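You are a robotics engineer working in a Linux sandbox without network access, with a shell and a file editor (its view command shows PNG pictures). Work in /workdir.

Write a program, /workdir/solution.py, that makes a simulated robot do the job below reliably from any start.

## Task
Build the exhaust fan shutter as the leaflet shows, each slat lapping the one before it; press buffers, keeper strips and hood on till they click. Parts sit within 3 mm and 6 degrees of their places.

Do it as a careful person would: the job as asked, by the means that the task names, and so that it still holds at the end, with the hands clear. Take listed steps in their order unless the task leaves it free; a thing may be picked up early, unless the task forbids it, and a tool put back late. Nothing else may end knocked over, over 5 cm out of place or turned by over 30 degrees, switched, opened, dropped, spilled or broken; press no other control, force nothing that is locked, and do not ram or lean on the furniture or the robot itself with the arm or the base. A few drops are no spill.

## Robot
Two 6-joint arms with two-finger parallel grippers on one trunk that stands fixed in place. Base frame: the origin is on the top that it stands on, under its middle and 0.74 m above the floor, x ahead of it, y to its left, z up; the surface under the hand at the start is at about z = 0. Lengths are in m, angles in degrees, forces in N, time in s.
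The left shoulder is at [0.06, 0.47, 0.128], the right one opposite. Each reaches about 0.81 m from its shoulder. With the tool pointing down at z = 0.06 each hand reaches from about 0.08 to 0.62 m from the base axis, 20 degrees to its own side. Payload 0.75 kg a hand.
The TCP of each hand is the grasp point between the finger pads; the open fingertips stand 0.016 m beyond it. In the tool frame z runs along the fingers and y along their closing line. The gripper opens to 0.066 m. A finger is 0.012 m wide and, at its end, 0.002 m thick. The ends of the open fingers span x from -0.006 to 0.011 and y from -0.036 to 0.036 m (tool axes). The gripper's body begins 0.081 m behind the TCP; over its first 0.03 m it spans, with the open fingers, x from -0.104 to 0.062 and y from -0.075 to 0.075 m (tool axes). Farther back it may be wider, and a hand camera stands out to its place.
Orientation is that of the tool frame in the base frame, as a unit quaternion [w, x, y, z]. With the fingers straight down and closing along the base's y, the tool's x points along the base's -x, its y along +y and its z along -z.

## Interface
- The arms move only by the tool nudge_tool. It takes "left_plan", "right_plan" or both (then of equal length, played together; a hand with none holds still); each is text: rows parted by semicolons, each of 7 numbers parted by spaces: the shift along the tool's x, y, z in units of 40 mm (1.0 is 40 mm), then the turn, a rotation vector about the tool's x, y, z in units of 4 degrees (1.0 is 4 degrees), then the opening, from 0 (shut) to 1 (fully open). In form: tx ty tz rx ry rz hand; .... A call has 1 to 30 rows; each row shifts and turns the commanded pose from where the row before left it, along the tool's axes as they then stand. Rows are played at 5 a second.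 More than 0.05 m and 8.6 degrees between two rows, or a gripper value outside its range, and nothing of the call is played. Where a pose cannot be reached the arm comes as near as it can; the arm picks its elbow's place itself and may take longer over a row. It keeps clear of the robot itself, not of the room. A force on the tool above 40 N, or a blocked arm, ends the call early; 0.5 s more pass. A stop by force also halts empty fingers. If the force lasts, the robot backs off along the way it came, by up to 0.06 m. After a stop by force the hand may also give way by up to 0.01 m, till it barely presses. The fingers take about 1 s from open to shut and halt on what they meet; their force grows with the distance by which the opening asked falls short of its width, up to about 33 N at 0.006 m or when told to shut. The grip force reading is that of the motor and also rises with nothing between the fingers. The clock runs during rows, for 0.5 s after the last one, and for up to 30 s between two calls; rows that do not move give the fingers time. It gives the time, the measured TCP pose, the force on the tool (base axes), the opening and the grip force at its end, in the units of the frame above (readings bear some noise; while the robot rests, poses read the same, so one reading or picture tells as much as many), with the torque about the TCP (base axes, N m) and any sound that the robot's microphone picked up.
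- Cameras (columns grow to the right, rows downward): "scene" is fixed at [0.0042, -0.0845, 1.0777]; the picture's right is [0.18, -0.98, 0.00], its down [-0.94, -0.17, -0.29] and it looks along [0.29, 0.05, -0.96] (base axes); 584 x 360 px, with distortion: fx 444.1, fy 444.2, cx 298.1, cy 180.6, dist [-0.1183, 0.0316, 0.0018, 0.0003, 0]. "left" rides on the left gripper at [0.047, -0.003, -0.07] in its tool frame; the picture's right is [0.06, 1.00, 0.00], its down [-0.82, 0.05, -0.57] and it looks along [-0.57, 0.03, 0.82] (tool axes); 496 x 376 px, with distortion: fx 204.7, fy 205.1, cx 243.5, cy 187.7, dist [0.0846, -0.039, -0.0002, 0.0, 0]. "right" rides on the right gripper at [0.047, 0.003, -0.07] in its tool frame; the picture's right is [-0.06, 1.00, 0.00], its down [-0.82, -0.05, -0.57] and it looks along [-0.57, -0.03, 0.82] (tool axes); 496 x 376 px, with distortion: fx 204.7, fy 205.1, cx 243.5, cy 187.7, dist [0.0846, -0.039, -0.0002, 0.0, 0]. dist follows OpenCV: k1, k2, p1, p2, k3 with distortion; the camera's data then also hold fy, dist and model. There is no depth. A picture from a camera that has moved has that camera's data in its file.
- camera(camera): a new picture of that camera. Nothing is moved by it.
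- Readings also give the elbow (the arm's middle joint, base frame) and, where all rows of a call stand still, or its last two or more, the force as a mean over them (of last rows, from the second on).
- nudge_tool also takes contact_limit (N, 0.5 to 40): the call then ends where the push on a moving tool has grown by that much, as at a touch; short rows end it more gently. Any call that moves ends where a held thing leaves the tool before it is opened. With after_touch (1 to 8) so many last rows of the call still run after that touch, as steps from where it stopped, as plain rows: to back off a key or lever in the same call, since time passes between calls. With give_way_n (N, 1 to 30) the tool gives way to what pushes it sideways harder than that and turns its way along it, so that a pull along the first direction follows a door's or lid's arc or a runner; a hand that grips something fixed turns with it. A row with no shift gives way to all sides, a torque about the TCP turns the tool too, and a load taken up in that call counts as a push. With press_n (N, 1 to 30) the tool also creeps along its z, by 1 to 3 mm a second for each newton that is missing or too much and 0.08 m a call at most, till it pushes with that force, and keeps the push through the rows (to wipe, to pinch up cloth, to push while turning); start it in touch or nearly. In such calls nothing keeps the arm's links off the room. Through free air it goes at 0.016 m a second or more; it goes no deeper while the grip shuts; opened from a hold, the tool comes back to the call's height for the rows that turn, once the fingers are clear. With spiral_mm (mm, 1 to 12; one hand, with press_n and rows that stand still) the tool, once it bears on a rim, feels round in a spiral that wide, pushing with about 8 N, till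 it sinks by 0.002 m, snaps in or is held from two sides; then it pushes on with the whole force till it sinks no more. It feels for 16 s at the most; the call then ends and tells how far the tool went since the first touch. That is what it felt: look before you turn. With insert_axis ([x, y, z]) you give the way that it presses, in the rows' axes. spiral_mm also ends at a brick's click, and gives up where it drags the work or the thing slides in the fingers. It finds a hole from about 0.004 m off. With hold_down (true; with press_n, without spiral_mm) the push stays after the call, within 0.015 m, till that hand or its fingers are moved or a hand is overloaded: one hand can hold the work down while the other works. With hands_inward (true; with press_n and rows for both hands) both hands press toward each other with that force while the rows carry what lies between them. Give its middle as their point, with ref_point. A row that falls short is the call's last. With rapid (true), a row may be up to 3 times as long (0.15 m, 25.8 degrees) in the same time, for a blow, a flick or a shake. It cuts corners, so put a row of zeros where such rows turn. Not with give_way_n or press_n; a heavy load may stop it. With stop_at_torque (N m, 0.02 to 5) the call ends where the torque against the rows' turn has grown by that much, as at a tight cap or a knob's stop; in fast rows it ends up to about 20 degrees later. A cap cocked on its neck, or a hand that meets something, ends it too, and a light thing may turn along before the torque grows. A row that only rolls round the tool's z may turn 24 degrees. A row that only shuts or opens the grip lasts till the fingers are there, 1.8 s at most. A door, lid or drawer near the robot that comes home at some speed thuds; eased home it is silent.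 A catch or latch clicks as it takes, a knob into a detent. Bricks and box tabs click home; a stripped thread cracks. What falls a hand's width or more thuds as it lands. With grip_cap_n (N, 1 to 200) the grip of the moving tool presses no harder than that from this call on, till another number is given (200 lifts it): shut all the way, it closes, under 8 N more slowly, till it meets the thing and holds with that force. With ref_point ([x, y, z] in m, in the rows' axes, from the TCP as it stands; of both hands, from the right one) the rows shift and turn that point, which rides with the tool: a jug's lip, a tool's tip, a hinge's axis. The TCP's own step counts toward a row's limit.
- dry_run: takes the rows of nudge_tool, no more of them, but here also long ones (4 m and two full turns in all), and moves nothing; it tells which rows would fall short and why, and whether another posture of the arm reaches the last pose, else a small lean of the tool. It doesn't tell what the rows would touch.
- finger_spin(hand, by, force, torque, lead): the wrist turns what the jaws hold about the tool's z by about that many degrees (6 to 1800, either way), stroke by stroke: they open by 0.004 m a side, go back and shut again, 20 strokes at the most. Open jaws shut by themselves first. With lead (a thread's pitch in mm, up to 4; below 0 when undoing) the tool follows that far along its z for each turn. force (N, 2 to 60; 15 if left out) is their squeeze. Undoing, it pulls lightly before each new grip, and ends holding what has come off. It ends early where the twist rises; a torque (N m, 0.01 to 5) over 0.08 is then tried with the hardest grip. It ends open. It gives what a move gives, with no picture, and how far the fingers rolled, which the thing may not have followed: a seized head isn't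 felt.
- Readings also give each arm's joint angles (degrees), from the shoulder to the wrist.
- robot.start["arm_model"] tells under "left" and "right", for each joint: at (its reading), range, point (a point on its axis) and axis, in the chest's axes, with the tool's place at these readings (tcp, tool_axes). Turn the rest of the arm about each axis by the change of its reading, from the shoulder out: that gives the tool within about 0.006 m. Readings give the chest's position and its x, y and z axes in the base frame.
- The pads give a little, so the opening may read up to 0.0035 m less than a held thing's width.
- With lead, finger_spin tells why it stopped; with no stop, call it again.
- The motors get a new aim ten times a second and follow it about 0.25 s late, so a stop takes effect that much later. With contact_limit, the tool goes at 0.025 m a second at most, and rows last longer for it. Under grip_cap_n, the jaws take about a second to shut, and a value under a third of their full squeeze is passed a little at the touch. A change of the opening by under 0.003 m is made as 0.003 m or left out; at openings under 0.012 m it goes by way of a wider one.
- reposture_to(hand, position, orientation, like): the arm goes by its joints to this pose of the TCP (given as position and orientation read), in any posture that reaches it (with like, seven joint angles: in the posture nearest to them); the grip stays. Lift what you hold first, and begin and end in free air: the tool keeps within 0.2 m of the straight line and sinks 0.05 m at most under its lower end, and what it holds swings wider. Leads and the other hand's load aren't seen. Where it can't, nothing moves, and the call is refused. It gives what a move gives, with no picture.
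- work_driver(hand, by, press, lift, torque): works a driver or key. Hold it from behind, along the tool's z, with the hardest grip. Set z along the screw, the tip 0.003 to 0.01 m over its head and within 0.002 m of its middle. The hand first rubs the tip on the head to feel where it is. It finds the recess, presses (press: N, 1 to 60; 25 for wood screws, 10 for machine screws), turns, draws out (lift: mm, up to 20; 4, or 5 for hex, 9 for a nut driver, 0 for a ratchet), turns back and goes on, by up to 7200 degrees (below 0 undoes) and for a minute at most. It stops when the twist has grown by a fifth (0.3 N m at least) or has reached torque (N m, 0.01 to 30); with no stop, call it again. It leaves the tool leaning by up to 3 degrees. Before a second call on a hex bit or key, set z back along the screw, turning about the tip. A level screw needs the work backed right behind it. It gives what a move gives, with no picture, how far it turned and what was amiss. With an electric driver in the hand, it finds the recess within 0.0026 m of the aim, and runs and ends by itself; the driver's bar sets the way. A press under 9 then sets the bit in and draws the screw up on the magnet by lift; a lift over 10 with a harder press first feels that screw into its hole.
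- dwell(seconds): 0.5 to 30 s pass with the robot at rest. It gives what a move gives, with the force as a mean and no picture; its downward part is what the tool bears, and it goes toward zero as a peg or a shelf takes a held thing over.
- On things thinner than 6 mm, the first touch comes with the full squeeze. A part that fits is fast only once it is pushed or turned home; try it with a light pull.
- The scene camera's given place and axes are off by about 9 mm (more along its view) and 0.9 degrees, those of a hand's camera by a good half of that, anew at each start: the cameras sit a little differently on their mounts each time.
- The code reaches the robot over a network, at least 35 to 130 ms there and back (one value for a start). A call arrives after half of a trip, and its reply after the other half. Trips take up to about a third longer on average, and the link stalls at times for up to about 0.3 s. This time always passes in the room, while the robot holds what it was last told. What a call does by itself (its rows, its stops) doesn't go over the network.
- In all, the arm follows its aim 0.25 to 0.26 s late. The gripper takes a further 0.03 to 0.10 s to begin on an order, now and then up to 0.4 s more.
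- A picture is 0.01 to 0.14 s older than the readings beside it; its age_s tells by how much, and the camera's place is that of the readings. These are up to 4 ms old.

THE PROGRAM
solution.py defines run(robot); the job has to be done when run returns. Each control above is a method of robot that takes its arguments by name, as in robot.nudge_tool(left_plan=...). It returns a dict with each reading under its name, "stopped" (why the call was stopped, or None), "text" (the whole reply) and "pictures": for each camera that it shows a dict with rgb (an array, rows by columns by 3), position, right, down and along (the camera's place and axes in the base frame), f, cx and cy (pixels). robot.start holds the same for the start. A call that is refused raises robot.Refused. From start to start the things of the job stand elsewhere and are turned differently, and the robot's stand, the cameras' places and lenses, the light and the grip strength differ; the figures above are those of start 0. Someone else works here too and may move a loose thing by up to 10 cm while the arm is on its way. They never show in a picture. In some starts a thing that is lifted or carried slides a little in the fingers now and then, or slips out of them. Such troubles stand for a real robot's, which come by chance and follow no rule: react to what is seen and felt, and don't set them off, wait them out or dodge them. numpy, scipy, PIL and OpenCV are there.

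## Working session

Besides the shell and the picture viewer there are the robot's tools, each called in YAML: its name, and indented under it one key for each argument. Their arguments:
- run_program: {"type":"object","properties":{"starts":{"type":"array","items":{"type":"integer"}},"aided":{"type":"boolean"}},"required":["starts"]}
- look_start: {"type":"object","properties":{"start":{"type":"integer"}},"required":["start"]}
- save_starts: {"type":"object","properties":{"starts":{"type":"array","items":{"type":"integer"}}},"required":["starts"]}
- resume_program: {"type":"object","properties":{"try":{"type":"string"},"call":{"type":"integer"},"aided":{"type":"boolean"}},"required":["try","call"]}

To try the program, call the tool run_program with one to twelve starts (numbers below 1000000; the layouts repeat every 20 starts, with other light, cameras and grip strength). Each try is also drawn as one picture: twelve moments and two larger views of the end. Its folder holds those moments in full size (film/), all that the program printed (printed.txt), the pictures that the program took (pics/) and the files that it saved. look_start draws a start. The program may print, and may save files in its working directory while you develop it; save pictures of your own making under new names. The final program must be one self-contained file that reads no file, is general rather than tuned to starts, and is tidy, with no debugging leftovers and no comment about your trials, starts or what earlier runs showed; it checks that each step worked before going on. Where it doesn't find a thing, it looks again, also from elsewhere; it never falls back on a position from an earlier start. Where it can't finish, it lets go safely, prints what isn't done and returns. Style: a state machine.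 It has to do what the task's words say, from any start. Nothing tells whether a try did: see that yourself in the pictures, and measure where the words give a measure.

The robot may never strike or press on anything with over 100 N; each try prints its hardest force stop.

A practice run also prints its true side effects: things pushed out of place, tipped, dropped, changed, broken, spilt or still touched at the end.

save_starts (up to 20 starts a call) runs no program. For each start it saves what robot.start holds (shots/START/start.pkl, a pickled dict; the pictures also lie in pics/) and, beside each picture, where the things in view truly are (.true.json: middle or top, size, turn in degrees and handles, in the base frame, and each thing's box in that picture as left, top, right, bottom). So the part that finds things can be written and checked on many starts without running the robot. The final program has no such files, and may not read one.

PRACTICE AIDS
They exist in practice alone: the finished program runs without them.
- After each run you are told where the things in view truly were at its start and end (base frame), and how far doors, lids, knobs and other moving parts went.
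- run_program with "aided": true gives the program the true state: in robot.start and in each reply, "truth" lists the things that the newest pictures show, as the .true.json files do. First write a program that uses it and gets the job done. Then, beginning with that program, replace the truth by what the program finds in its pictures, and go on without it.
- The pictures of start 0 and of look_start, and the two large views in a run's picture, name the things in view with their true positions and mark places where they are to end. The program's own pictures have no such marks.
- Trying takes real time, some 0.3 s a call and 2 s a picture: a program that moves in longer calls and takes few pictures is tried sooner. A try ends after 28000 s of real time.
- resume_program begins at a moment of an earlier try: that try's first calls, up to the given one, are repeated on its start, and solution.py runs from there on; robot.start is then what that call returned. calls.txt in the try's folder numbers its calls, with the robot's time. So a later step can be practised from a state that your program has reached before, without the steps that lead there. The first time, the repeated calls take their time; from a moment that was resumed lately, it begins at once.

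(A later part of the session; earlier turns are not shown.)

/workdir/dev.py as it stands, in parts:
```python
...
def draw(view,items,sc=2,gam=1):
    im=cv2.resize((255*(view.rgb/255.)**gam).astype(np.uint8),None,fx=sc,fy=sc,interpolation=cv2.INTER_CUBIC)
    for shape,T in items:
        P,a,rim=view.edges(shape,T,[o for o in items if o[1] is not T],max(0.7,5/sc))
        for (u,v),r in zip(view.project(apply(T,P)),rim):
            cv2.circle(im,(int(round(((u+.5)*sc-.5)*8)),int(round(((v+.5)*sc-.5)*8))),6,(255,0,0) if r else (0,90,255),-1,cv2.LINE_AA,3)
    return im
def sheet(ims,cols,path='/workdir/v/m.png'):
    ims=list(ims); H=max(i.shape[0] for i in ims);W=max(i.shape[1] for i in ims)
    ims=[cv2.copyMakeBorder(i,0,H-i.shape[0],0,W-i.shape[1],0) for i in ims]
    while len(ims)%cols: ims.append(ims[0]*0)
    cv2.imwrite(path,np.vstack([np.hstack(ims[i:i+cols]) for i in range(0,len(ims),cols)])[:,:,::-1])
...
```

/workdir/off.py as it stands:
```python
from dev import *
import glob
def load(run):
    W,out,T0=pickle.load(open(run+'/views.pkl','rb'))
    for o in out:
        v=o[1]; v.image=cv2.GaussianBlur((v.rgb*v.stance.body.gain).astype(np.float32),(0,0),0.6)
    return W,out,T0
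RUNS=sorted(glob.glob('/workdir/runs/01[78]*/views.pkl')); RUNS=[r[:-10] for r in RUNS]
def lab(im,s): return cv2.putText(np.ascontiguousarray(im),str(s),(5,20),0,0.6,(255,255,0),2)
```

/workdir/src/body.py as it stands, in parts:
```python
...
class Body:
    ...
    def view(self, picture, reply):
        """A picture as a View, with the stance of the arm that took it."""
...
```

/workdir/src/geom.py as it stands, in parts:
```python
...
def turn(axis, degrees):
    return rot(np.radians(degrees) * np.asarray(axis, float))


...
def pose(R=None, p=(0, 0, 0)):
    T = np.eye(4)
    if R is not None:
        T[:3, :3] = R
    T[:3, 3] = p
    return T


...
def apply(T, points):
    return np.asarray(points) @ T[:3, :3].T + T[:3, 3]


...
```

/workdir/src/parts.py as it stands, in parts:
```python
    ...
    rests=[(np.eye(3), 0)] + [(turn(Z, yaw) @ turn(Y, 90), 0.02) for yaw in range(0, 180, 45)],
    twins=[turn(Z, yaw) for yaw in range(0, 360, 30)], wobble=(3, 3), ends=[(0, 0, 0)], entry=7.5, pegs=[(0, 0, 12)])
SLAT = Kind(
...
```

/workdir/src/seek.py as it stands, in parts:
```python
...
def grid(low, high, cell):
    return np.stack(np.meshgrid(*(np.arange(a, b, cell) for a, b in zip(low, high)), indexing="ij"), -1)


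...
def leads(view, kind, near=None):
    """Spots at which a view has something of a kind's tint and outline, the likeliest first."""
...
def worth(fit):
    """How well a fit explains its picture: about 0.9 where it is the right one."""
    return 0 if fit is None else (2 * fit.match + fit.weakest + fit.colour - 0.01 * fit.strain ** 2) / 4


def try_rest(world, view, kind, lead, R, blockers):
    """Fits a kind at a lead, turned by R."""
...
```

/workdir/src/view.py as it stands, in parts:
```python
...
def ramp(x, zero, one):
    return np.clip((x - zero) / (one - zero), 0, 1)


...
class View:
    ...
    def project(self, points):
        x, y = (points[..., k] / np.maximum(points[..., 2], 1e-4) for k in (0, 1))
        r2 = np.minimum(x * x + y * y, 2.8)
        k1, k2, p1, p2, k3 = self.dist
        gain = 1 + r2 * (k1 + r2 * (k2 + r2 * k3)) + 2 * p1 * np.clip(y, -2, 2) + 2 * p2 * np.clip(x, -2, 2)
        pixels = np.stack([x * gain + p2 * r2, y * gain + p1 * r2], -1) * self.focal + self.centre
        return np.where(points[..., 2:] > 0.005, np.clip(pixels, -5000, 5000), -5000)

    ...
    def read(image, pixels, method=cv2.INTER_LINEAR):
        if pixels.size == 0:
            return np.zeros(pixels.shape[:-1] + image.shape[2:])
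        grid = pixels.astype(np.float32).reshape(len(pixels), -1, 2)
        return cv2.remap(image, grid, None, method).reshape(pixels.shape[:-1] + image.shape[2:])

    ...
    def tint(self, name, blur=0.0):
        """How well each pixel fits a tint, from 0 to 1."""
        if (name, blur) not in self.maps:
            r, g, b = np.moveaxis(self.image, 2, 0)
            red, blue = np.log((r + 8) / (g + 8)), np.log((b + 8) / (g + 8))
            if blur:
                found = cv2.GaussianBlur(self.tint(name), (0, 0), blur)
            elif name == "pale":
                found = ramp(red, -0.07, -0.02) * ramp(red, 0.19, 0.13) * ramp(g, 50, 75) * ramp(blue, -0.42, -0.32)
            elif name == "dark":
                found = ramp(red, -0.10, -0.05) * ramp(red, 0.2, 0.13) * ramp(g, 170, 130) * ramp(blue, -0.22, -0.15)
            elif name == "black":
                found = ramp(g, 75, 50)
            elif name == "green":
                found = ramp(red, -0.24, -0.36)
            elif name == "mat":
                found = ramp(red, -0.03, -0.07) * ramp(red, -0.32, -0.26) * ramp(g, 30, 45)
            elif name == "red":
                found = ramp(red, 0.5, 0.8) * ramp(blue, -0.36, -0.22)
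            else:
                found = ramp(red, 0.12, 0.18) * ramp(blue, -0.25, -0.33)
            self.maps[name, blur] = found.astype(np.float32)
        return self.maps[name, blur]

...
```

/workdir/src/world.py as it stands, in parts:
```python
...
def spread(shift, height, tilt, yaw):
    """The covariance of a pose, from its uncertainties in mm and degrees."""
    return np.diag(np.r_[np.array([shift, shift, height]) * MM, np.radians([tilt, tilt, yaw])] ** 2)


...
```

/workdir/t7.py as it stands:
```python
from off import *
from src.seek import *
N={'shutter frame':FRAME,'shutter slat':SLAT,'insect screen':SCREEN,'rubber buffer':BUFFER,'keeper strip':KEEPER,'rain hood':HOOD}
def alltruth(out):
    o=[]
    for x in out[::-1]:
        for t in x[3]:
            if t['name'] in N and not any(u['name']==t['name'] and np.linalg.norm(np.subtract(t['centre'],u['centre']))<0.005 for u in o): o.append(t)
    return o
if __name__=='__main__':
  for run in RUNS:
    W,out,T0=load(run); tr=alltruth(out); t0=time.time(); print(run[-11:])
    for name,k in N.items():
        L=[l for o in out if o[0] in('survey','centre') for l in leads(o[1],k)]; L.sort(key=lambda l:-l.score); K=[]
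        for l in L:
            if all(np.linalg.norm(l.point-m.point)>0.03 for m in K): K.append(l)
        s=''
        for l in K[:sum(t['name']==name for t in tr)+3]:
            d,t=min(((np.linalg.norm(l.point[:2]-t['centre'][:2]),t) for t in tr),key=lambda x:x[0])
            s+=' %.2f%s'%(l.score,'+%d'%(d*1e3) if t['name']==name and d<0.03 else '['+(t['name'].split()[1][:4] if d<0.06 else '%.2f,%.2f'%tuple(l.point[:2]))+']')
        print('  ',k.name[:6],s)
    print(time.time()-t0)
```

View /workdir/v/m.png

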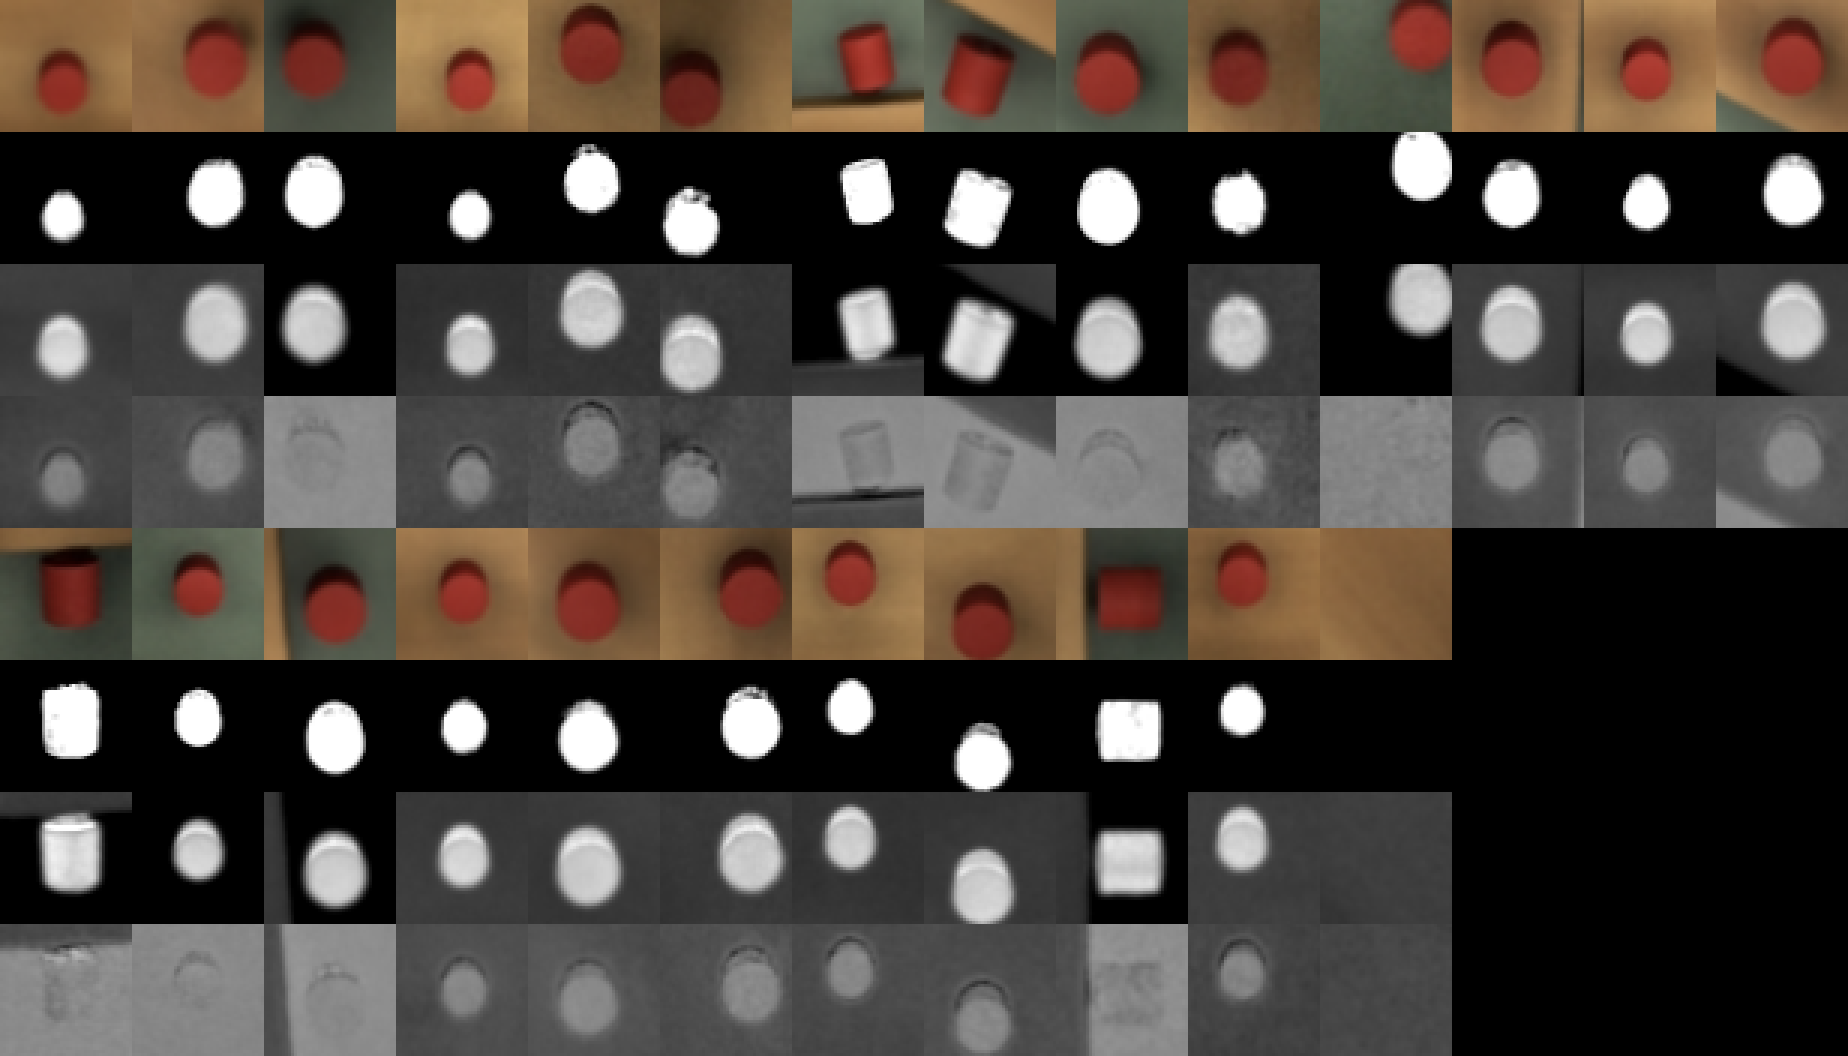

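```bash
cd /workdir && python3 - <<'E'
import re
s=open('src/view.py').read()
s=s.replace("ramp(red, 0.5, 0.8) * ramp(blue, -0.36, -0.22)","ramp(red, 0.5, 0.8) * ramp(red + blue, 0.1, 0.35)")
open('src/view.py','w').write(s)
s=open('src/parts.py').read()
s=s.replace("wobble=(3, 3), ends=[(0, 0, 0)]","wobble=(0.5, 0.5), ends=[(0, 0, 0)]")
open('src/parts.py','w').write(s)
E
python3 t8.py 'rubber buffer' | cut -c1-150 | head -70
python3 - <<'E'
import glob,json,collections
c=collections.Counter()
for f in glob.glob('/workdir/shots/*/pics/*.true.json'):
    d=json.load(open(f)); 
    for t in (d if isinstance(d,list) else d.get('things',[])): c[t['name']]+=1
print(c)
E
```

```text
0 l0.84 y0 *95  77  70  73  67 | m0.98 w0.97 c0.93 d [ 5.  -1.  -3.2] tilt 0/0 yaw 0/-167
0 l0.85 y0 *94  64  65  68  64 | m0.97 w0.96 c0.89 d [ 3.  -0.2 -2.1] tilt 0/0 yaw 1/-167
0 l0.84 y0 *93  63  63  66  72 | m0.96 w0.94 c0.89 d [ 2.4 -2.6 -2. ] tilt 0/0 yaw -1/-167
0 l0.79 y0 *94  76  68  75  69 | m0.98 w0.97 c0.88 d [ 5.1 -2.2 -3.9] tilt 1/0 yaw 0/-96
0 l0.77 y0 *91  67  62  66  61 | m0.97 w0.95 c0.77 d [ 3.2 -1.  -2.3] tilt 0/0 yaw -5/-96
0 l0.79 y0 *92  61  66  62  67 | m0.97 w0.96 c0.81 d [ 2.7 -3.7 -2.1] tilt 0/0 yaw 3/-96
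3 l0.82 y0 *97  79  73  76  70 | m0.99 w0.99 c0.94 d [ 4.5  1.9 -2.3] tilt 0/0 yaw -2/150
3 l0.86 y0 *97  68  69  76  69 | m0.99 w0.99 c0.94 d [ 3.6  3.  -2. ] tilt 0/0 yaw -3/150
3 l0.86 y0 *96  70  73  70  68 | m0.98 w0.98 c0.91 d [ 3.1  2.3 -1.8] tilt 0/0 yaw 1/150
3 l0.85 y0 *97  81  73  76  66 | m0.99 w0.99 c0.94 d [ 7.6  4.7 -2.5] tilt 0/0 yaw 3/-80
3 l0.86 y0 *94  68  74  78  69 | m0.97 w0.93 c0.92 d [ 7.2  5.  -1.9] tilt 0/0 yaw -1/-80
3 l0.86 y0 *95  69  68  69  71 | m0.96 w0.94 c0.93 d [ 6.6  4.9 -2.5] tilt 0/0 yaw 0/-80
10 l0.84 y0  84  92  89 *92  88 | m0.96 w0.93 c0.90 d [-0.6  2.6  0. ] tilt 90/90 yaw -115/99
10 l0.80 y0  59 *95  92  61  57 | m0.98 w0.97 c0.89 d [-2.8  1.6  1.9] tilt 89/90 yaw 27/99
10 l0.81 y0  74 *91  88  85  82 | m0.97 w0.96 c0.79 d [-2.6  1.5  0.8] tilt 90/90 yaw -150/99
10 l0.77 y0 *93  74  65  72  66 | m0.98 w0.97 c0.82 d [-1.6  2.4  1.5] tilt 1/0 yaw 1/143
10 l0.79 y0 *92  68  68  68  66 | m0.97 w0.96 c0.82 d [-2.4  1.9  0.1] tilt 0/0 yaw -2/143
11 l0.82 y0 *95  78  73  75  70 | m0.98 w0.97 c0.92 d [ 4.8  1.1 -4.6] tilt 0/0 yaw 0/-90
11 l0.83 y0 *92  69  64  69  66 | m0.97 w0.97 c0.81 d [ 3.2  1.4 -3.6] tilt 0/0 yaw 1/-90
11 l0.85 y0 *94  64  67  68  72 | m0.97 w0.96 c0.87 d [ 3.8 -0.4 -3.6] tilt 0/0 yaw 0/-90
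11 l0.75 y0 *90  62  63  66  64 | m0.96 w0.95 c0.78 d [ 9.2 -0.6 -3.6] tilt 0/0 yaw 9/83
12 l0.86 y0 *99  84  77  76  72 | m0.99 w0.99 c0.99 d [ 1.9 -0.4 -3.2] tilt 0/0 yaw 0/174
12 l0.86 y0 *97  59  71  77  68 | m0.98 w0.97 c0.96 d [ 1.2 -0.5 -2.8] tilt 0/0 yaw 0/174
12 l0.86 y0 *98  74  79  70  72 | m0.99 w0.98 c0.98 d [ 1.2 -1.5 -3.8] tilt 0/0 yaw 0/174
12 l0.86 y0 *99  83  79  76  75 | m1.00 w0.99 c0.99 d [ 1.6 -0.9 -2.5] tilt 0/0 yaw 0/41
12 l0.86 y0 *98  70  68  77  72 | m0.99 w0.99 c0.98 d [ 0.9 -0.6 -3.1] tilt 0/0 yaw 0/41
12 l0.86 y0 *98  72  74  72  72 | m0.99 w0.99 c0.98 d [ 1.4 -1.7 -4.2] tilt 0/0 yaw 0/41
14 l0.81 y0  62  71  89 *96  92 | m0.99 w0.98 c0.92 d [-0.3 -0.7 -1.6] tilt 89/88 yaw 77/176
14 l0.84 y0  75 *87  81  86  81 | m0.90 w0.85 c0.90 d [-0.9  2.9 -6.9] tilt 90/88 yaw -152/176
14 l0.82 y0  62  62  90 *93  60 | m0.97 w0.96 c0.87 d [-0.8 -1.3 -0.5] tilt 89/88 yaw 101/176
14 l0.78 y0 *94  78  69  76  66 | m0.98 w0.98 c0.86 d [-0.6  0.3 -5. ] tilt 0/0 yaw 4/104
18 l0.80 y0 *93  75  68  77  66 | m0.96 w0.95 c0.91 d [ 0.2  1.3 -2.3] tilt 0/0 yaw -4/158
18 l0.79 y0 *92  68  64  70  64 | m0.98 w0.97 c0.80 d [-1.   2.6 -1.8] tilt 0/0 yaw 3/158
18 l0.79 y0 *94  64  66  67  69 | m0.98 w0.98 c0.86 d [-2.   0.8 -1.4] tilt 0/0 yaw -3/158
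18 l0.86 y0 *99  80  73  79  70 | m1.00 w1.00 c0.98 d [-0.3  0.5 -1. ] tilt 0/0 yaw 0/58
18 l0.86 y0 *98  71  66  72  68 | m0.99 w0.98 c0.96 d [-1.3  1.4 -0.4] tilt 0/0 yaw -2/58
18 l0.86 y0 *97  71  73  67  72 | m0.98 w0.97 c0.96 d [-2.1  0.3 -0.8] tilt 0/0 yaw -1/58
19 l0.86 y0 *99  81  70  76  74 | m1.00 w0.99 c0.99 d [-4.3 -1.3 -1.4] tilt 0/0 yaw 0/158
19 l0.86 y0 *97  64  65  75  69 | m0.98 w0.97 c0.96 d [-4.8 -0.5 -1.4] tilt 0/0 yaw 3/158
19 l0.88 y0 *98  74  77  72  72 | m0.99 w0.98 c0.97 d [-5.8 -1.3 -1.6] tilt 0/0 yaw -1/158
19 l0.84 y0 *98  79  71  76  68 | m0.99 w0.99 c0.98 d [-4.9 -1.7 -0.7] tilt 0/0 yaw 1/-90
19 l0.87 y0 *98  69  67  75  71 | m1.00 w0.99 c0.96 d [-5.4 -0.8 -1.4] tilt 0/0 yaw 0/-90
19 l0.87 y0 *97  78  77  69  72 | m0.99 w0.98 c0.95 d [-6.3 -1.5 -1.3] tilt 0/0 yaw 2/-90
4 l0.86 y0  87 *92  79  92  86 | m0.95 w0.94 c0.87 d [-1.5  0.9 -1.6] tilt 90/88 yaw 176/-89
4 l0.81 y0  55 *96  91  55  51 | m0.99 w0.98 c0.93 d [-1.4  1.3 -1.1] tilt 90/88 yaw 154/-89
4 l0.83 y0  56 *81  76  66  76 | m0.90 w0.80 c0.78 d [-5.4  0.2 -3.9] tilt 93/88 yaw 174/-89
4 l0.86 y0 *99  81  74  76  72 | m1.00 w0.99 c0.98 d [-4.4 -2.6 -1.8] tilt 0/0 yaw -1/170
4 l0.87 y0 *95  68  65  76  73 | m0.99 w0.98 c0.89 d [-10.1   8.7  -1.6] tilt 1/0 yaw -1/170
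4 l0.89 y0 *96  80  55  60  78 | m0.99 w0.99 c0.91 d [-36.9  53.7  -2.1] tilt 0/0 yaw 1/170
0.311776598294576
Counter({'shutter slat': 300, 'keeper strip': 120, 'rubber buffer': 81, 'shutter frame': 60, 'insect screen': 60, 'rain hood': 60, 'trim board': 60, 'brown plug': 60, 'slat board': 54, 'yellow plug': 42, 'leaflet': 36, 'brown lead': 21, 'yellow lead': 6})
```

```bash
cd /workdir && for n in 'shutter slat' 'keeper strip' 'insect screen' 'shutter frame'; do echo $n; python3 t8.py "$n" | cut -c1-130 > v/id_${n#* }.txt; cp v/m.png v/id_${n#* }.png; done; cat v/id_slat.txt v/id_strip.txt
```

```text
shutter slat
keeper strip
insect screen
shutter frame
0 l0.82 y90  60 *81  79  71 | m0.83 w0.73 c0.86 d [ 3.2 -0.4 -0.4] tilt 0/0 yaw -90/-90
0 l0.82 y90  59 *63  53  57 | m0.69 w0.17 c0.99 d [ 2.4 -4.3 -7.4] tilt 1/0 yaw -90/-90
0 l0.81 y90  61 *81  79  69 | m0.83 w0.72 c0.88 d [ 3.5 -0.8 -0.2] tilt 1/0 yaw -90/-90
0 l0.86 y90  74 *80  60  71 | m0.86 w0.53 c0.98 d [ 2.7 -0.1 -2.3] tilt 4/0 yaw -90/-90
3 l0.89 y54  67 *86  78  65 | m0.86 w0.80 c1.00 d [ 0.5  1.3 -0.1] tilt 11/13 yaw -123/-124
3 l0.86 y54  80 *89  85  71 | m0.93 w0.85 c0.96 d [0.8 0.6 0.9] tilt 12/13 yaw -122/-124
3 l0.84 y90  58  79 *79  70 | m0.81 w0.75 c0.83 d [ 4.9  1.5 -1.8] tilt 170/0 yaw 90/-90
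3 l0.86 y90  77 *89  75  81 | m0.89 w0.83 c0.99 d [ 0.7  2.1 -0.8] tilt 5/0 yaw -88/-90
10 l0.85 y90  57 *79  78  69 | m0.80 w0.67 c0.95 d [-6.1 -0.4 -0.1] tilt 1/0 yaw -88/-89
10 l0.81 y90  57 *62  53  56 | m0.68 w0.16 c0.99 d [-7.3 -2.4 -4.8] tilt 3/0 yaw -88/-89
10 l0.87 y90  57 *80  75  70 | m0.83 w0.70 c0.90 d [-6.5  0.8 -0.3] tilt 1/0 yaw -88/-89
10 l0.86 y90  59 *62  54  59 | m0.68 w0.15 c0.99 d [-7.4 -2.6 -6. ] tilt 3/0 yaw -88/-89
11 l0.82 y90  61 *81  76  70 | m0.83 w0.72 c0.91 d [-2.5  0.8  1.4] tilt 1/0 yaw -89/-90
11 l0.80 y90 *86  62  54  63 | m0.87 w0.81 c0.94 d [-3.4 -1.4  4.4] tilt 5/0 yaw 90/-90
11 l0.83 y90  66  81 *82  71 | m0.83 w0.82 c0.84 d [ 1.   1.6 -1.8] tilt 171/0 yaw 90/-90
11 l0.87 y90  59 *62  55  62 | m0.68 w0.17 c0.99 d [-3.  -3.7 -7.2] tilt 4/0 yaw -89/-90
12 l0.82 y90  55  74 *77  70 | m0.77 w0.74 c0.83 d [ 5.   0.1 -4.4] tilt 170/0 yaw 92/-88
12 l0.80 y90  57 *57  52  55 | m0.65 w0.04 c1.00 d [ 0.6 -3.2 -4.1] tilt 3/0 yaw -87/-88
12 l0.83 y90  63  75 *78  69 | m0.79 w0.72 c0.84 d [ 4.3  0.3 -2.8] tilt 170/0 yaw 92/-88
12 l0.85 y90 *59  58  51  58 | m0.63 w0.18 c0.98 d [-0.5 -5.  -3.3] tilt 4/0 yaw 92/-88
14 l0.83 y90  59 *83  78  70 | m0.86 w0.75 c0.89 d [-0.1  1.4 -1.4] tilt 1/0 yaw -88/-88
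14 l0.82 y90  58 *58  53  57 | m0.65 w0.06 c1.00 d [-0.8 -1.9 -7. ] tilt 2/0 yaw -88/-88
14 l0.84 y90  59  80 *83  70 | m0.84 w0.78 c0.89 d [ 3.   0.8 -4.3] tilt 170/0 yaw 91/-88
14 l0.85 y90  84 *88  67  77 | m0.89 w0.81 c0.99 d [-1.1  1.4 -2.6] tilt 6/0 yaw -88/-88
18 l0.83 y90  59  76 *78  71 | m0.77 w0.75 c0.85 d [ 6.6  0.7 -1.8] tilt 169/0 yaw 89/-90
18 l0.80 y90  56 *61  51  54 | m0.68 w0.11 c0.99 d [ 3.  -5.7 -6.5] tilt 0/0 yaw -90/-90
18 l0.84 y90  53  78 *80  70 | m0.84 w0.76 c0.84 d [ 6.5  0.4 -2.6] tilt 177/0 yaw 89/-90
18 l0.85 y90  58 *60  54  56 | m0.67 w0.10 c0.99 d [ 3.1 -0.7 -1.1] tilt 4/0 yaw -90/-90
19 l0.81 y84  60 *82  81  71 | m0.85 w0.76 c0.84 d [ 1.3 -2.7  0.8] tilt 1/0 yaw -93/-93
19 l0.79 y84  80 *90  72  81 | m0.90 w0.85 c0.99 d [ 1.2 -1.2 -1.4] tilt 4/0 yaw -93/-93
19 l0.81 y84  57 *78  77  70 | m0.83 w0.70 c0.79 d [ 1.3 -3.7  1.1] tilt 1/0 yaw -93/-93
19 l0.84 y84  74 *80  51  73 | m0.87 w0.55 c0.98 d [ 0.9 -2.6  0.1] tilt 5/0 yaw -93/-93
4 l0.79 y90  58  79 *82  64 | m0.85 w0.80 c0.87 d [ 3.9  2.2 -4.9] tilt 171/9 yaw 92/-86
4 l0.82 y96  78 *87  75  79 | m0.90 w0.81 c0.95 d [ 0.6 -2.1 -1.7] tilt 9/9 yaw -85/-86
4 l0.88 y90  84  85 *90  75 | m0.89 w0.87 c1.00 d [ 3.   1.6 -4.1] tilt 173/5 yaw 90/91
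4 l0.88 y90 *92  83  84  59 | m0.94 w0.90 c0.95 d [ 1.1 -2.1 -5. ] tilt 4/5 yaw 91/91
0.46203720569610596
0 l0.86 y0 *81  71  72 | m0.84 w0.80 c0.81 d [ 3.7 -1.5 -4.7] tilt 3/0 yaw 0/-90
0 l0.87 y0 *70  65  69 | m0.73 w0.64 c0.76 d [2.6 0.7 0.6] tilt 15/0 yaw -1/-90
0 l0.72 y90 *86  78  79 | m0.93 w0.87 c0.76 d [ 3.8 -1.9  0. ] tilt 2/3 yaw 90/-178
0 l0.55 y90 *79  59  51 | m0.81 w0.75 c0.88 d [ 3.3 -0.8  9.7] tilt 4/3 yaw 91/-178
3 l0.86 y0 *87  62  74 | m0.90 w0.88 c0.85 d [ 5.3  3.4 -6. ] tilt 5/0 yaw 0/-91
3 l0.90 y0  69  65 *72 | m0.75 w0.55 c0.85 d [ 6.   6.3 -2.8] tilt 90/0 yaw 179/-91
3 l0.77 y108  68 *74  71 | m0.76 w0.56 c0.92 d [10.   5.4 -4.6] tilt 90/3 yaw 107/16
3 l0.75 y108  62 *72  64 | m0.74 w0.59 c0.92 d [8.6 0.6 2.7] tilt 102/3 yaw 107/16
10 l0.70 y0 *96  68  69 | m0.97 w0.95 c1.00 d [-1.4  2.2  2.1] tilt 1/0 yaw -2/88
10 l0.45 y168  27 *52  47 | m0.55 w0.26 c0.83 d [ 12.5  12.6 -12.3] tilt 91/0 yaw 172/88
10 l0.75 y0  56  70 *74 | m0.85 w0.71 c0.80 d [-6.7  3.6 34.1] tilt 85/0 yaw -176/92
10 l0.59 y6 *87  74  66 | m0.93 w0.81 c0.99 d [-4.9  7.3 -6.6] tilt 17/0 yaw 3/92
11 l0.87 y0 *85  69  76 | m0.89 w0.84 c0.80 d [6.8 2.1 2.3] tilt 2/0 yaw 0/-90
11 l0.78 y0 *76  76  76 | m0.79 w0.70 c0.86 d [ 6.   3.7 -0.3] tilt 17/0 yaw 0/-90
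11 l0.77 y144 *87  78  72 | m0.90 w0.82 c0.94 d [ 9.3  4.2 -1.6] tilt 11/6 yaw 146/56
11 l0.71 y144 *87  76  71 | m0.90 w0.79 c0.92 d [ 8.5  2.3 -1.2] tilt 5/6 yaw 146/56
12 l0.85 y168 *85  68  67 | m0.92 w0.75 c0.89 d [ 1.4 -1.6 -0.8] tilt 1/0 yaw 168/79
12 l0.79 y168 *76  70  62 | m0.82 w0.65 c0.84 d [ 3.2  0.3 -1.7] tilt 17/0 yaw 169/79
12 l0.72 y66  74 *76  65 | m0.76 w0.60 c1.00 d [ 3.4 -2.4 -5.2] tilt 92/3 yaw 65/157
12 l0.57 y66  64  68 *72 | m0.76 w0.58 c0.90 d [-1.7 -9.3  4.8] tilt 101/3 yaw -113/157
14 l0.86 y0 *92  77  77 | m0.96 w0.92 c0.88 d [-0.7  0.2  0.8] tilt 3/0 yaw 0/-90
14 l0.80 y0 *78  77  76 | m0.87 w0.74 c0.64 d [-1.8  0.1 -0.5] tilt 0/0 yaw 0/-90
14 l0.72 y12 *79  70  63 | m0.83 w0.68 c0.89 d [-1.  -1.3 -2.1] tilt 6/14 yaw 16/-73
14 l0.60 y18 *45  35  37 | m0.46 w0.16 c0.81 d [-13.7  -2.3  -3. ] tilt 16/14 yaw 15/-73
18 l0.76 y6  68  72 *73 | m0.77 w0.66 c0.97 d [-4.5  3.5 32.9] tilt 86/5 yaw -173/-83
18 l0.63 y6  77 *80  80 | m0.82 w0.72 c0.93 d [-2.3  1.4 -0.1] tilt 105/5 yaw 5/-83
18 l0.75 y150 *95  79  69 | m0.96 w0.93 c0.98 d [-1.2 -1.3  0.9] tilt 8/6 yaw 149/-120
18 l0.67 y150 *93  73  67 | m0.95 w0.88 c0.98 d [-1.3 -0.8  1.2] tilt 6/6 yaw 149/-120
19 l0.80 y174 *93  77  79 | m0.96 w0.94 c0.89 d [-5.3 -3.  -2.2] tilt 1/0 yaw 176/-93
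19 l0.83 y174 *75  72  66 | m0.77 w0.69 c0.84 d [-6.  -1.   0.8] tilt 15/0 yaw 176/-93
19 l0.82 y150 *93  73  68 | m0.95 w0.87 c1.00 d [-7.4 -6.2  0.6] tilt 6/9 yaw 149/59
19 l0.64 y150 *93  69  64 | m0.95 w0.91 c1.00 d [-6.2 -5.2 -3.5] tilt 10/9 yaw 148/59
4 l0.76 y0 *90  70  75 | m0.94 w0.91 c0.83 d [-4.  -0.8 -1.4] tilt 1/0 yaw 1/92
4 l0.82 y0 *75  65  70 | m0.77 w0.71 c0.85 d [-4.5  1.6  0.5] tilt 16/0 yaw 1/92
4 l0.80 y114 *91  77  71 | m0.94 w0.91 c0.93 d [-5.  -1.2 -0.4] tilt 14/4 yaw 114/24
4 l0.67 y114  65  69 *78 | m0.81 w0.71 c0.95 d [-8.  -5.8 27.7] tilt 91/4 yaw -66/24
0.3620639443397522
```

View /workdir/v/id_slat.png

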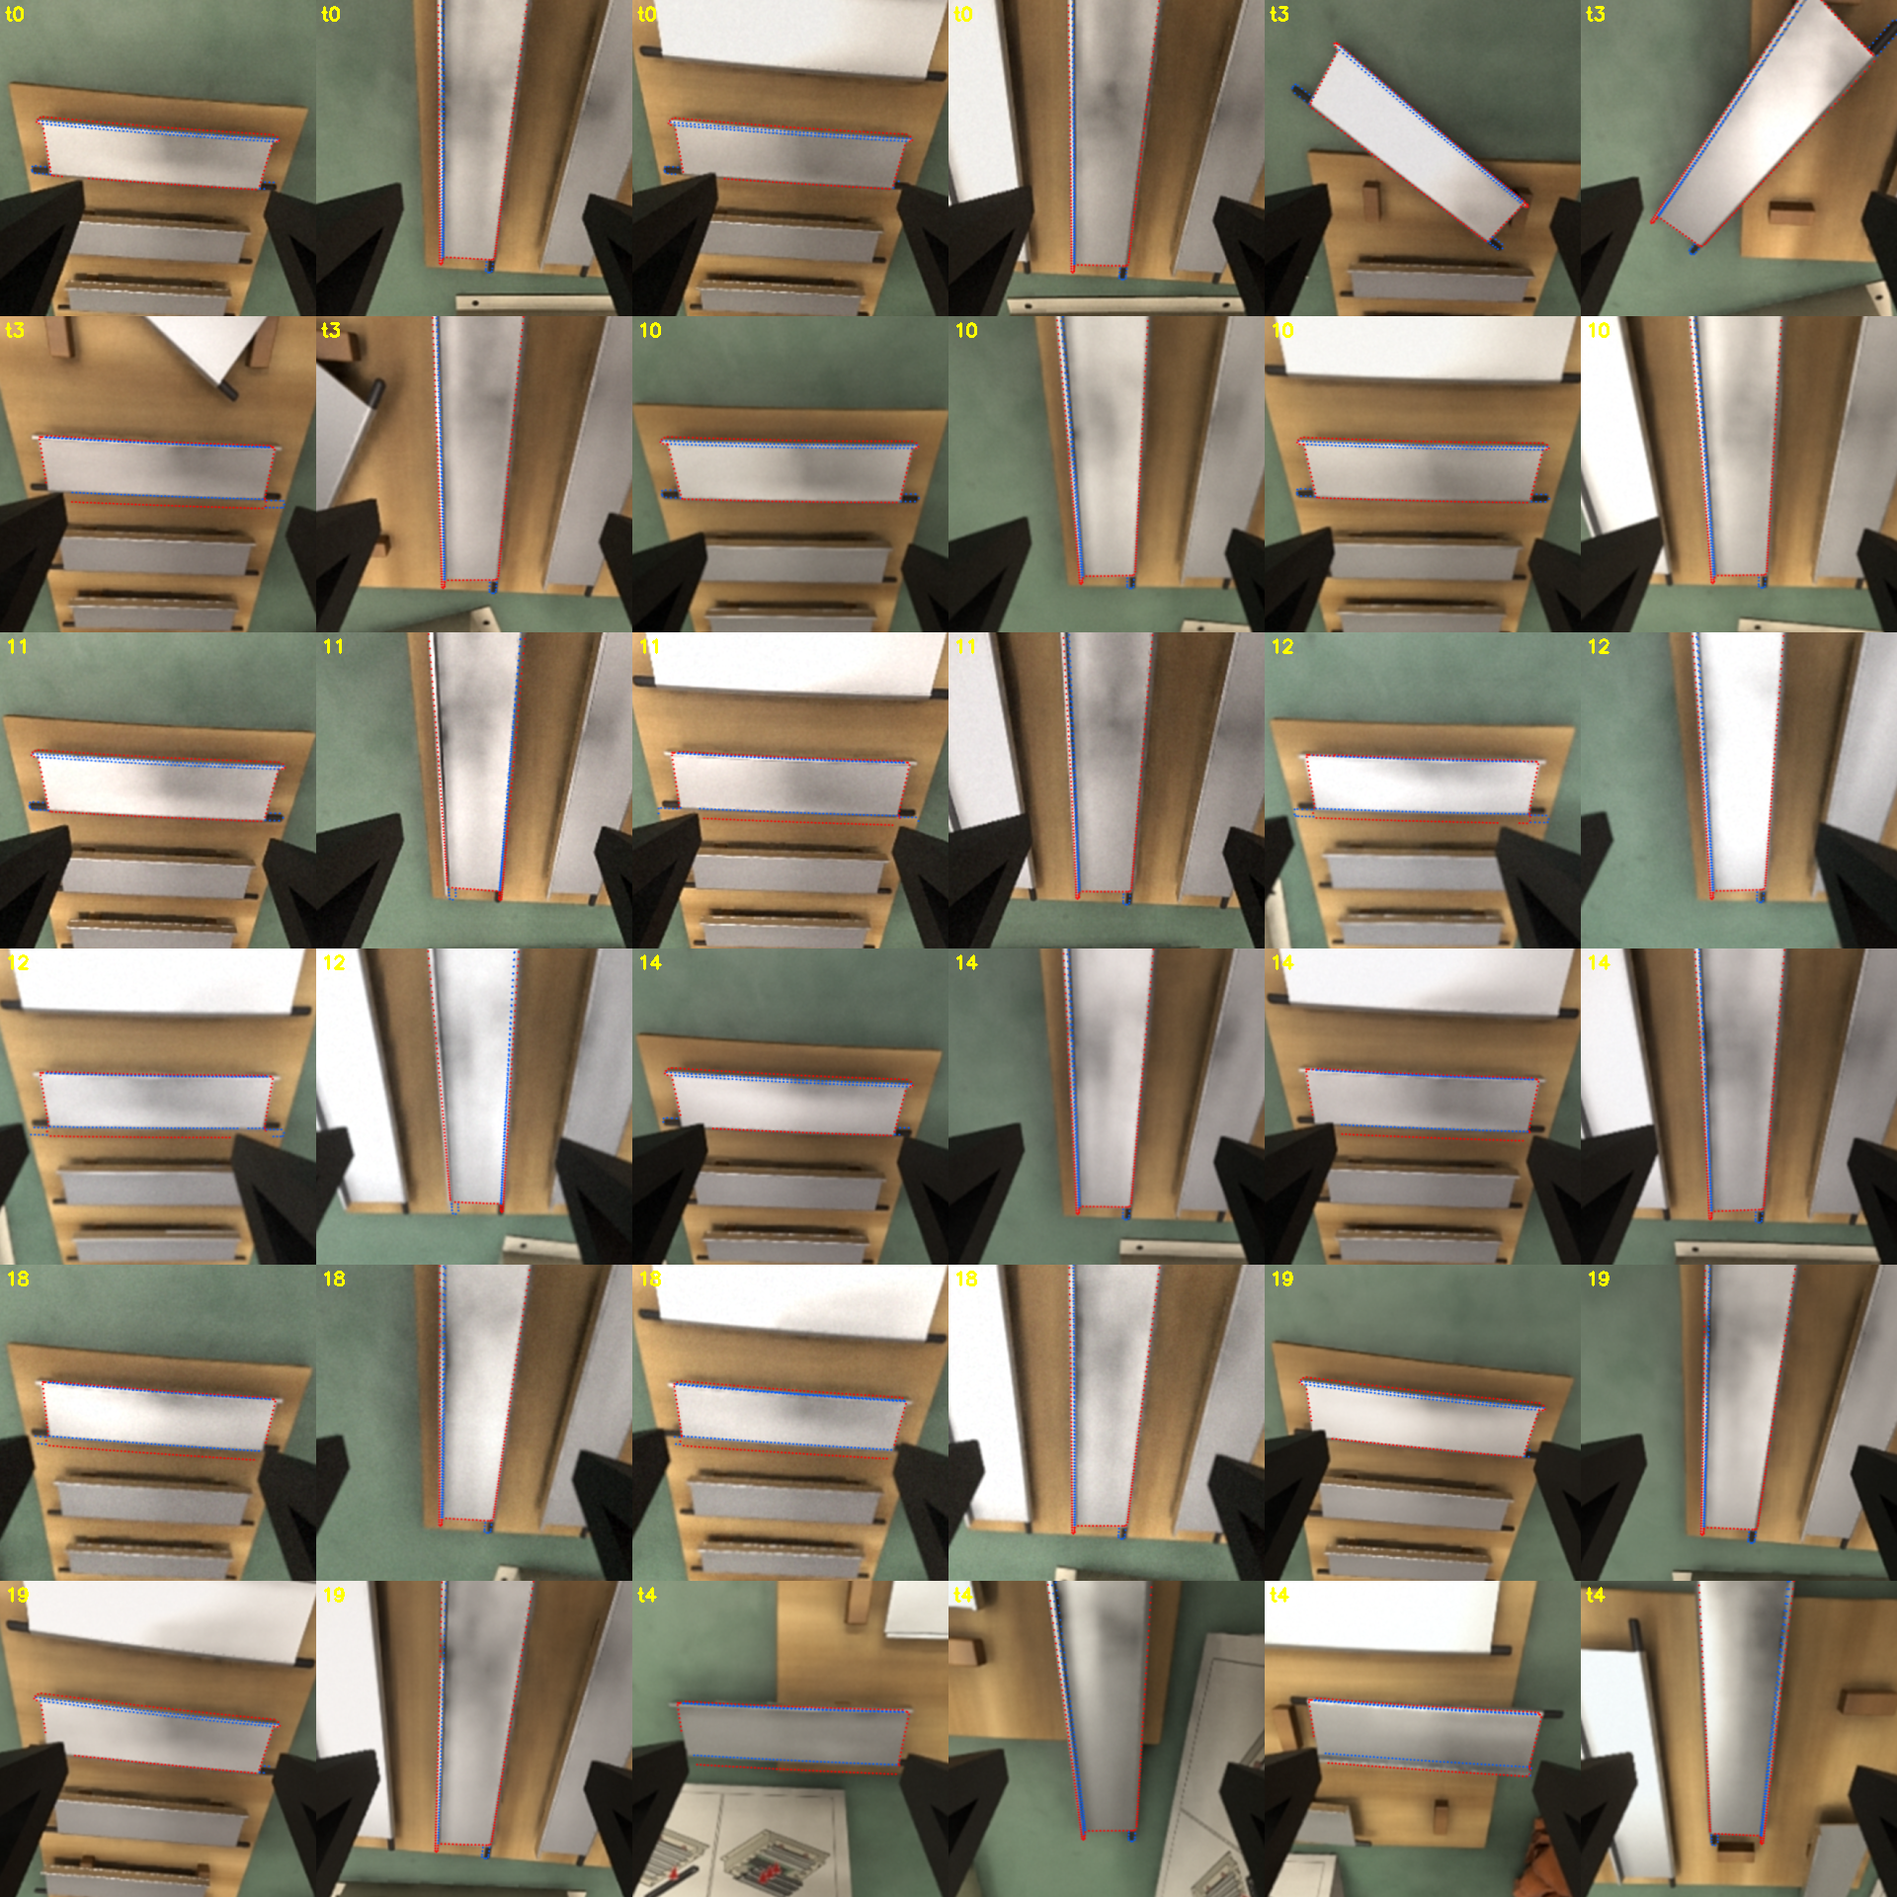

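```bash
cd /workdir && cat > t9.py <<'E'
from t7 import *
ims=[]
for run in (RUNS[0],RUNS[4]):
    W,out,T0=load(run)
    for tag,v,t,tr in [o for o in out if o[0]=='shutter slat'][1:2]:
        k=SLAT; c=np.array(t['centre']); l=min(leads(v,k,c),key=lambda l:np.linalg.norm(l.point-c))
        f=try_rest(W,v,k,l,turn(Z,t['yaw']),())
        ims+= [draw(v,[],2)[:560,300:700],draw(v,[(k.shape,f.T)],2)[:560,300:700]]
        T=inv(v.camera)@pose(turn(Z,t['yaw']),c); g=v.fit(k.shape,T,spread(3,3,2,1)); print(worth(f),worth(g),gap(g.T,f.T)*U); ims.append(draw(v,[(k.shape,g.T)],2)[:560,300:700])
sheet([cv2.resize(i,None,fx=1.5,fy=1.5) for i in ims],3)
E
python3 t9.py
```

```text
0.6330703363265651 0.5758865469368739 [ 0.   0.2 -1.1  0.4 -0.5 -0.4]
0.6066744753684498 0.5577296957148399 [ 0.  -0.2 -0.7 -0.3  0.2  0.2]
```

View /workdir/v/m.png

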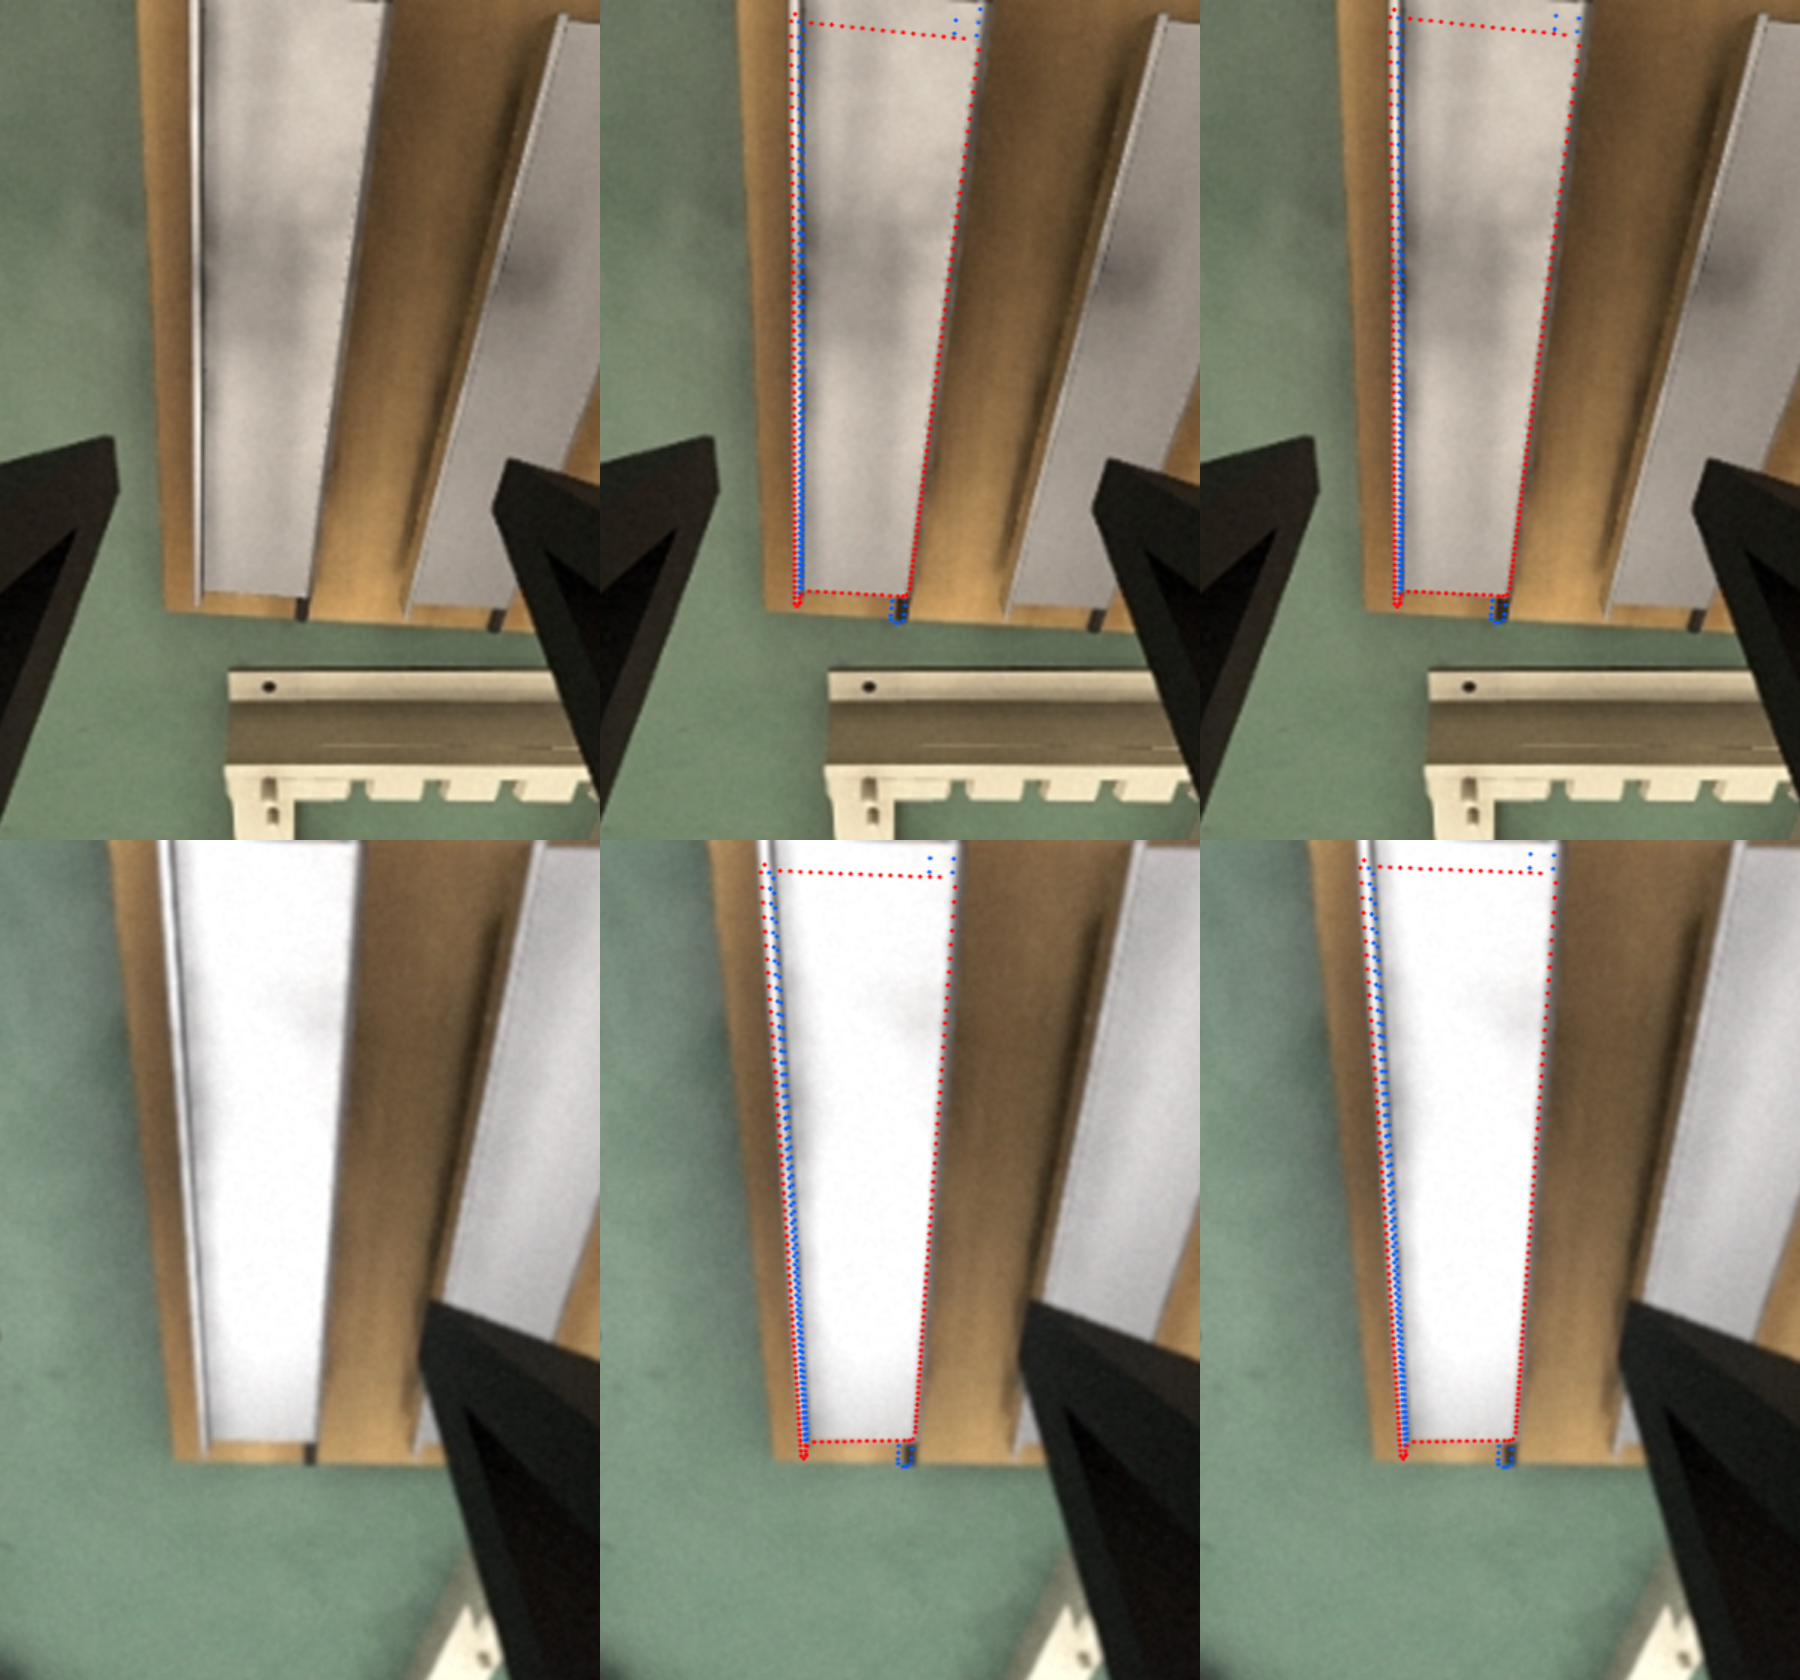

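```bash
cd /workdir && cat > t9.py <<'E'
from t7 import *
ims=[]
for run in (RUNS[0],RUNS[1],RUNS[2],RUNS[5],RUNS[7]):
    W,out,T0=load(run)
    for tag,v,t,tr in [o for o in out if o[0]=='shutter slat'][:4]:
        k=SLAT; c=np.array(t['centre']); l=min(leads(v,k,c),key=lambda l:np.linalg.norm(l.point-c))
        f=try_rest(W,v,k,l,turn(Z,t['yaw']),())
        if worth(f)<0.75: continue
        # rectified strip at z=-1.3
        row=[]
        for x0,x1 in ((-85,-55),(55,85)):
            g=grid([x0,-24],[x1,24],0.2); P=np.concatenate([g,np.full(g.shape[:2]+(1,),-1.3)],-1)*MM
            im=np.clip(v.read(v.image,v.project(apply(f.T,P)),cv2.INTER_CUBIC),0,255).astype(np.uint8).copy()
            for y in (-18.4,-16.9,15.8,18.35): im[::6,int((y+24)/0.2)]=(255,0,0)
            for x in (-68.7,68.7):
                if x0<x<x1: im[int((x-x0)/0.2),::6]=(255,0,0)
            row.append(im)
        ims.append(lab(np.vstack(row),(inv(f.T)[:3,3]*1e3).round()))
sheet(ims,7)
E
python3 t9.py
```

```text
(no output)
```

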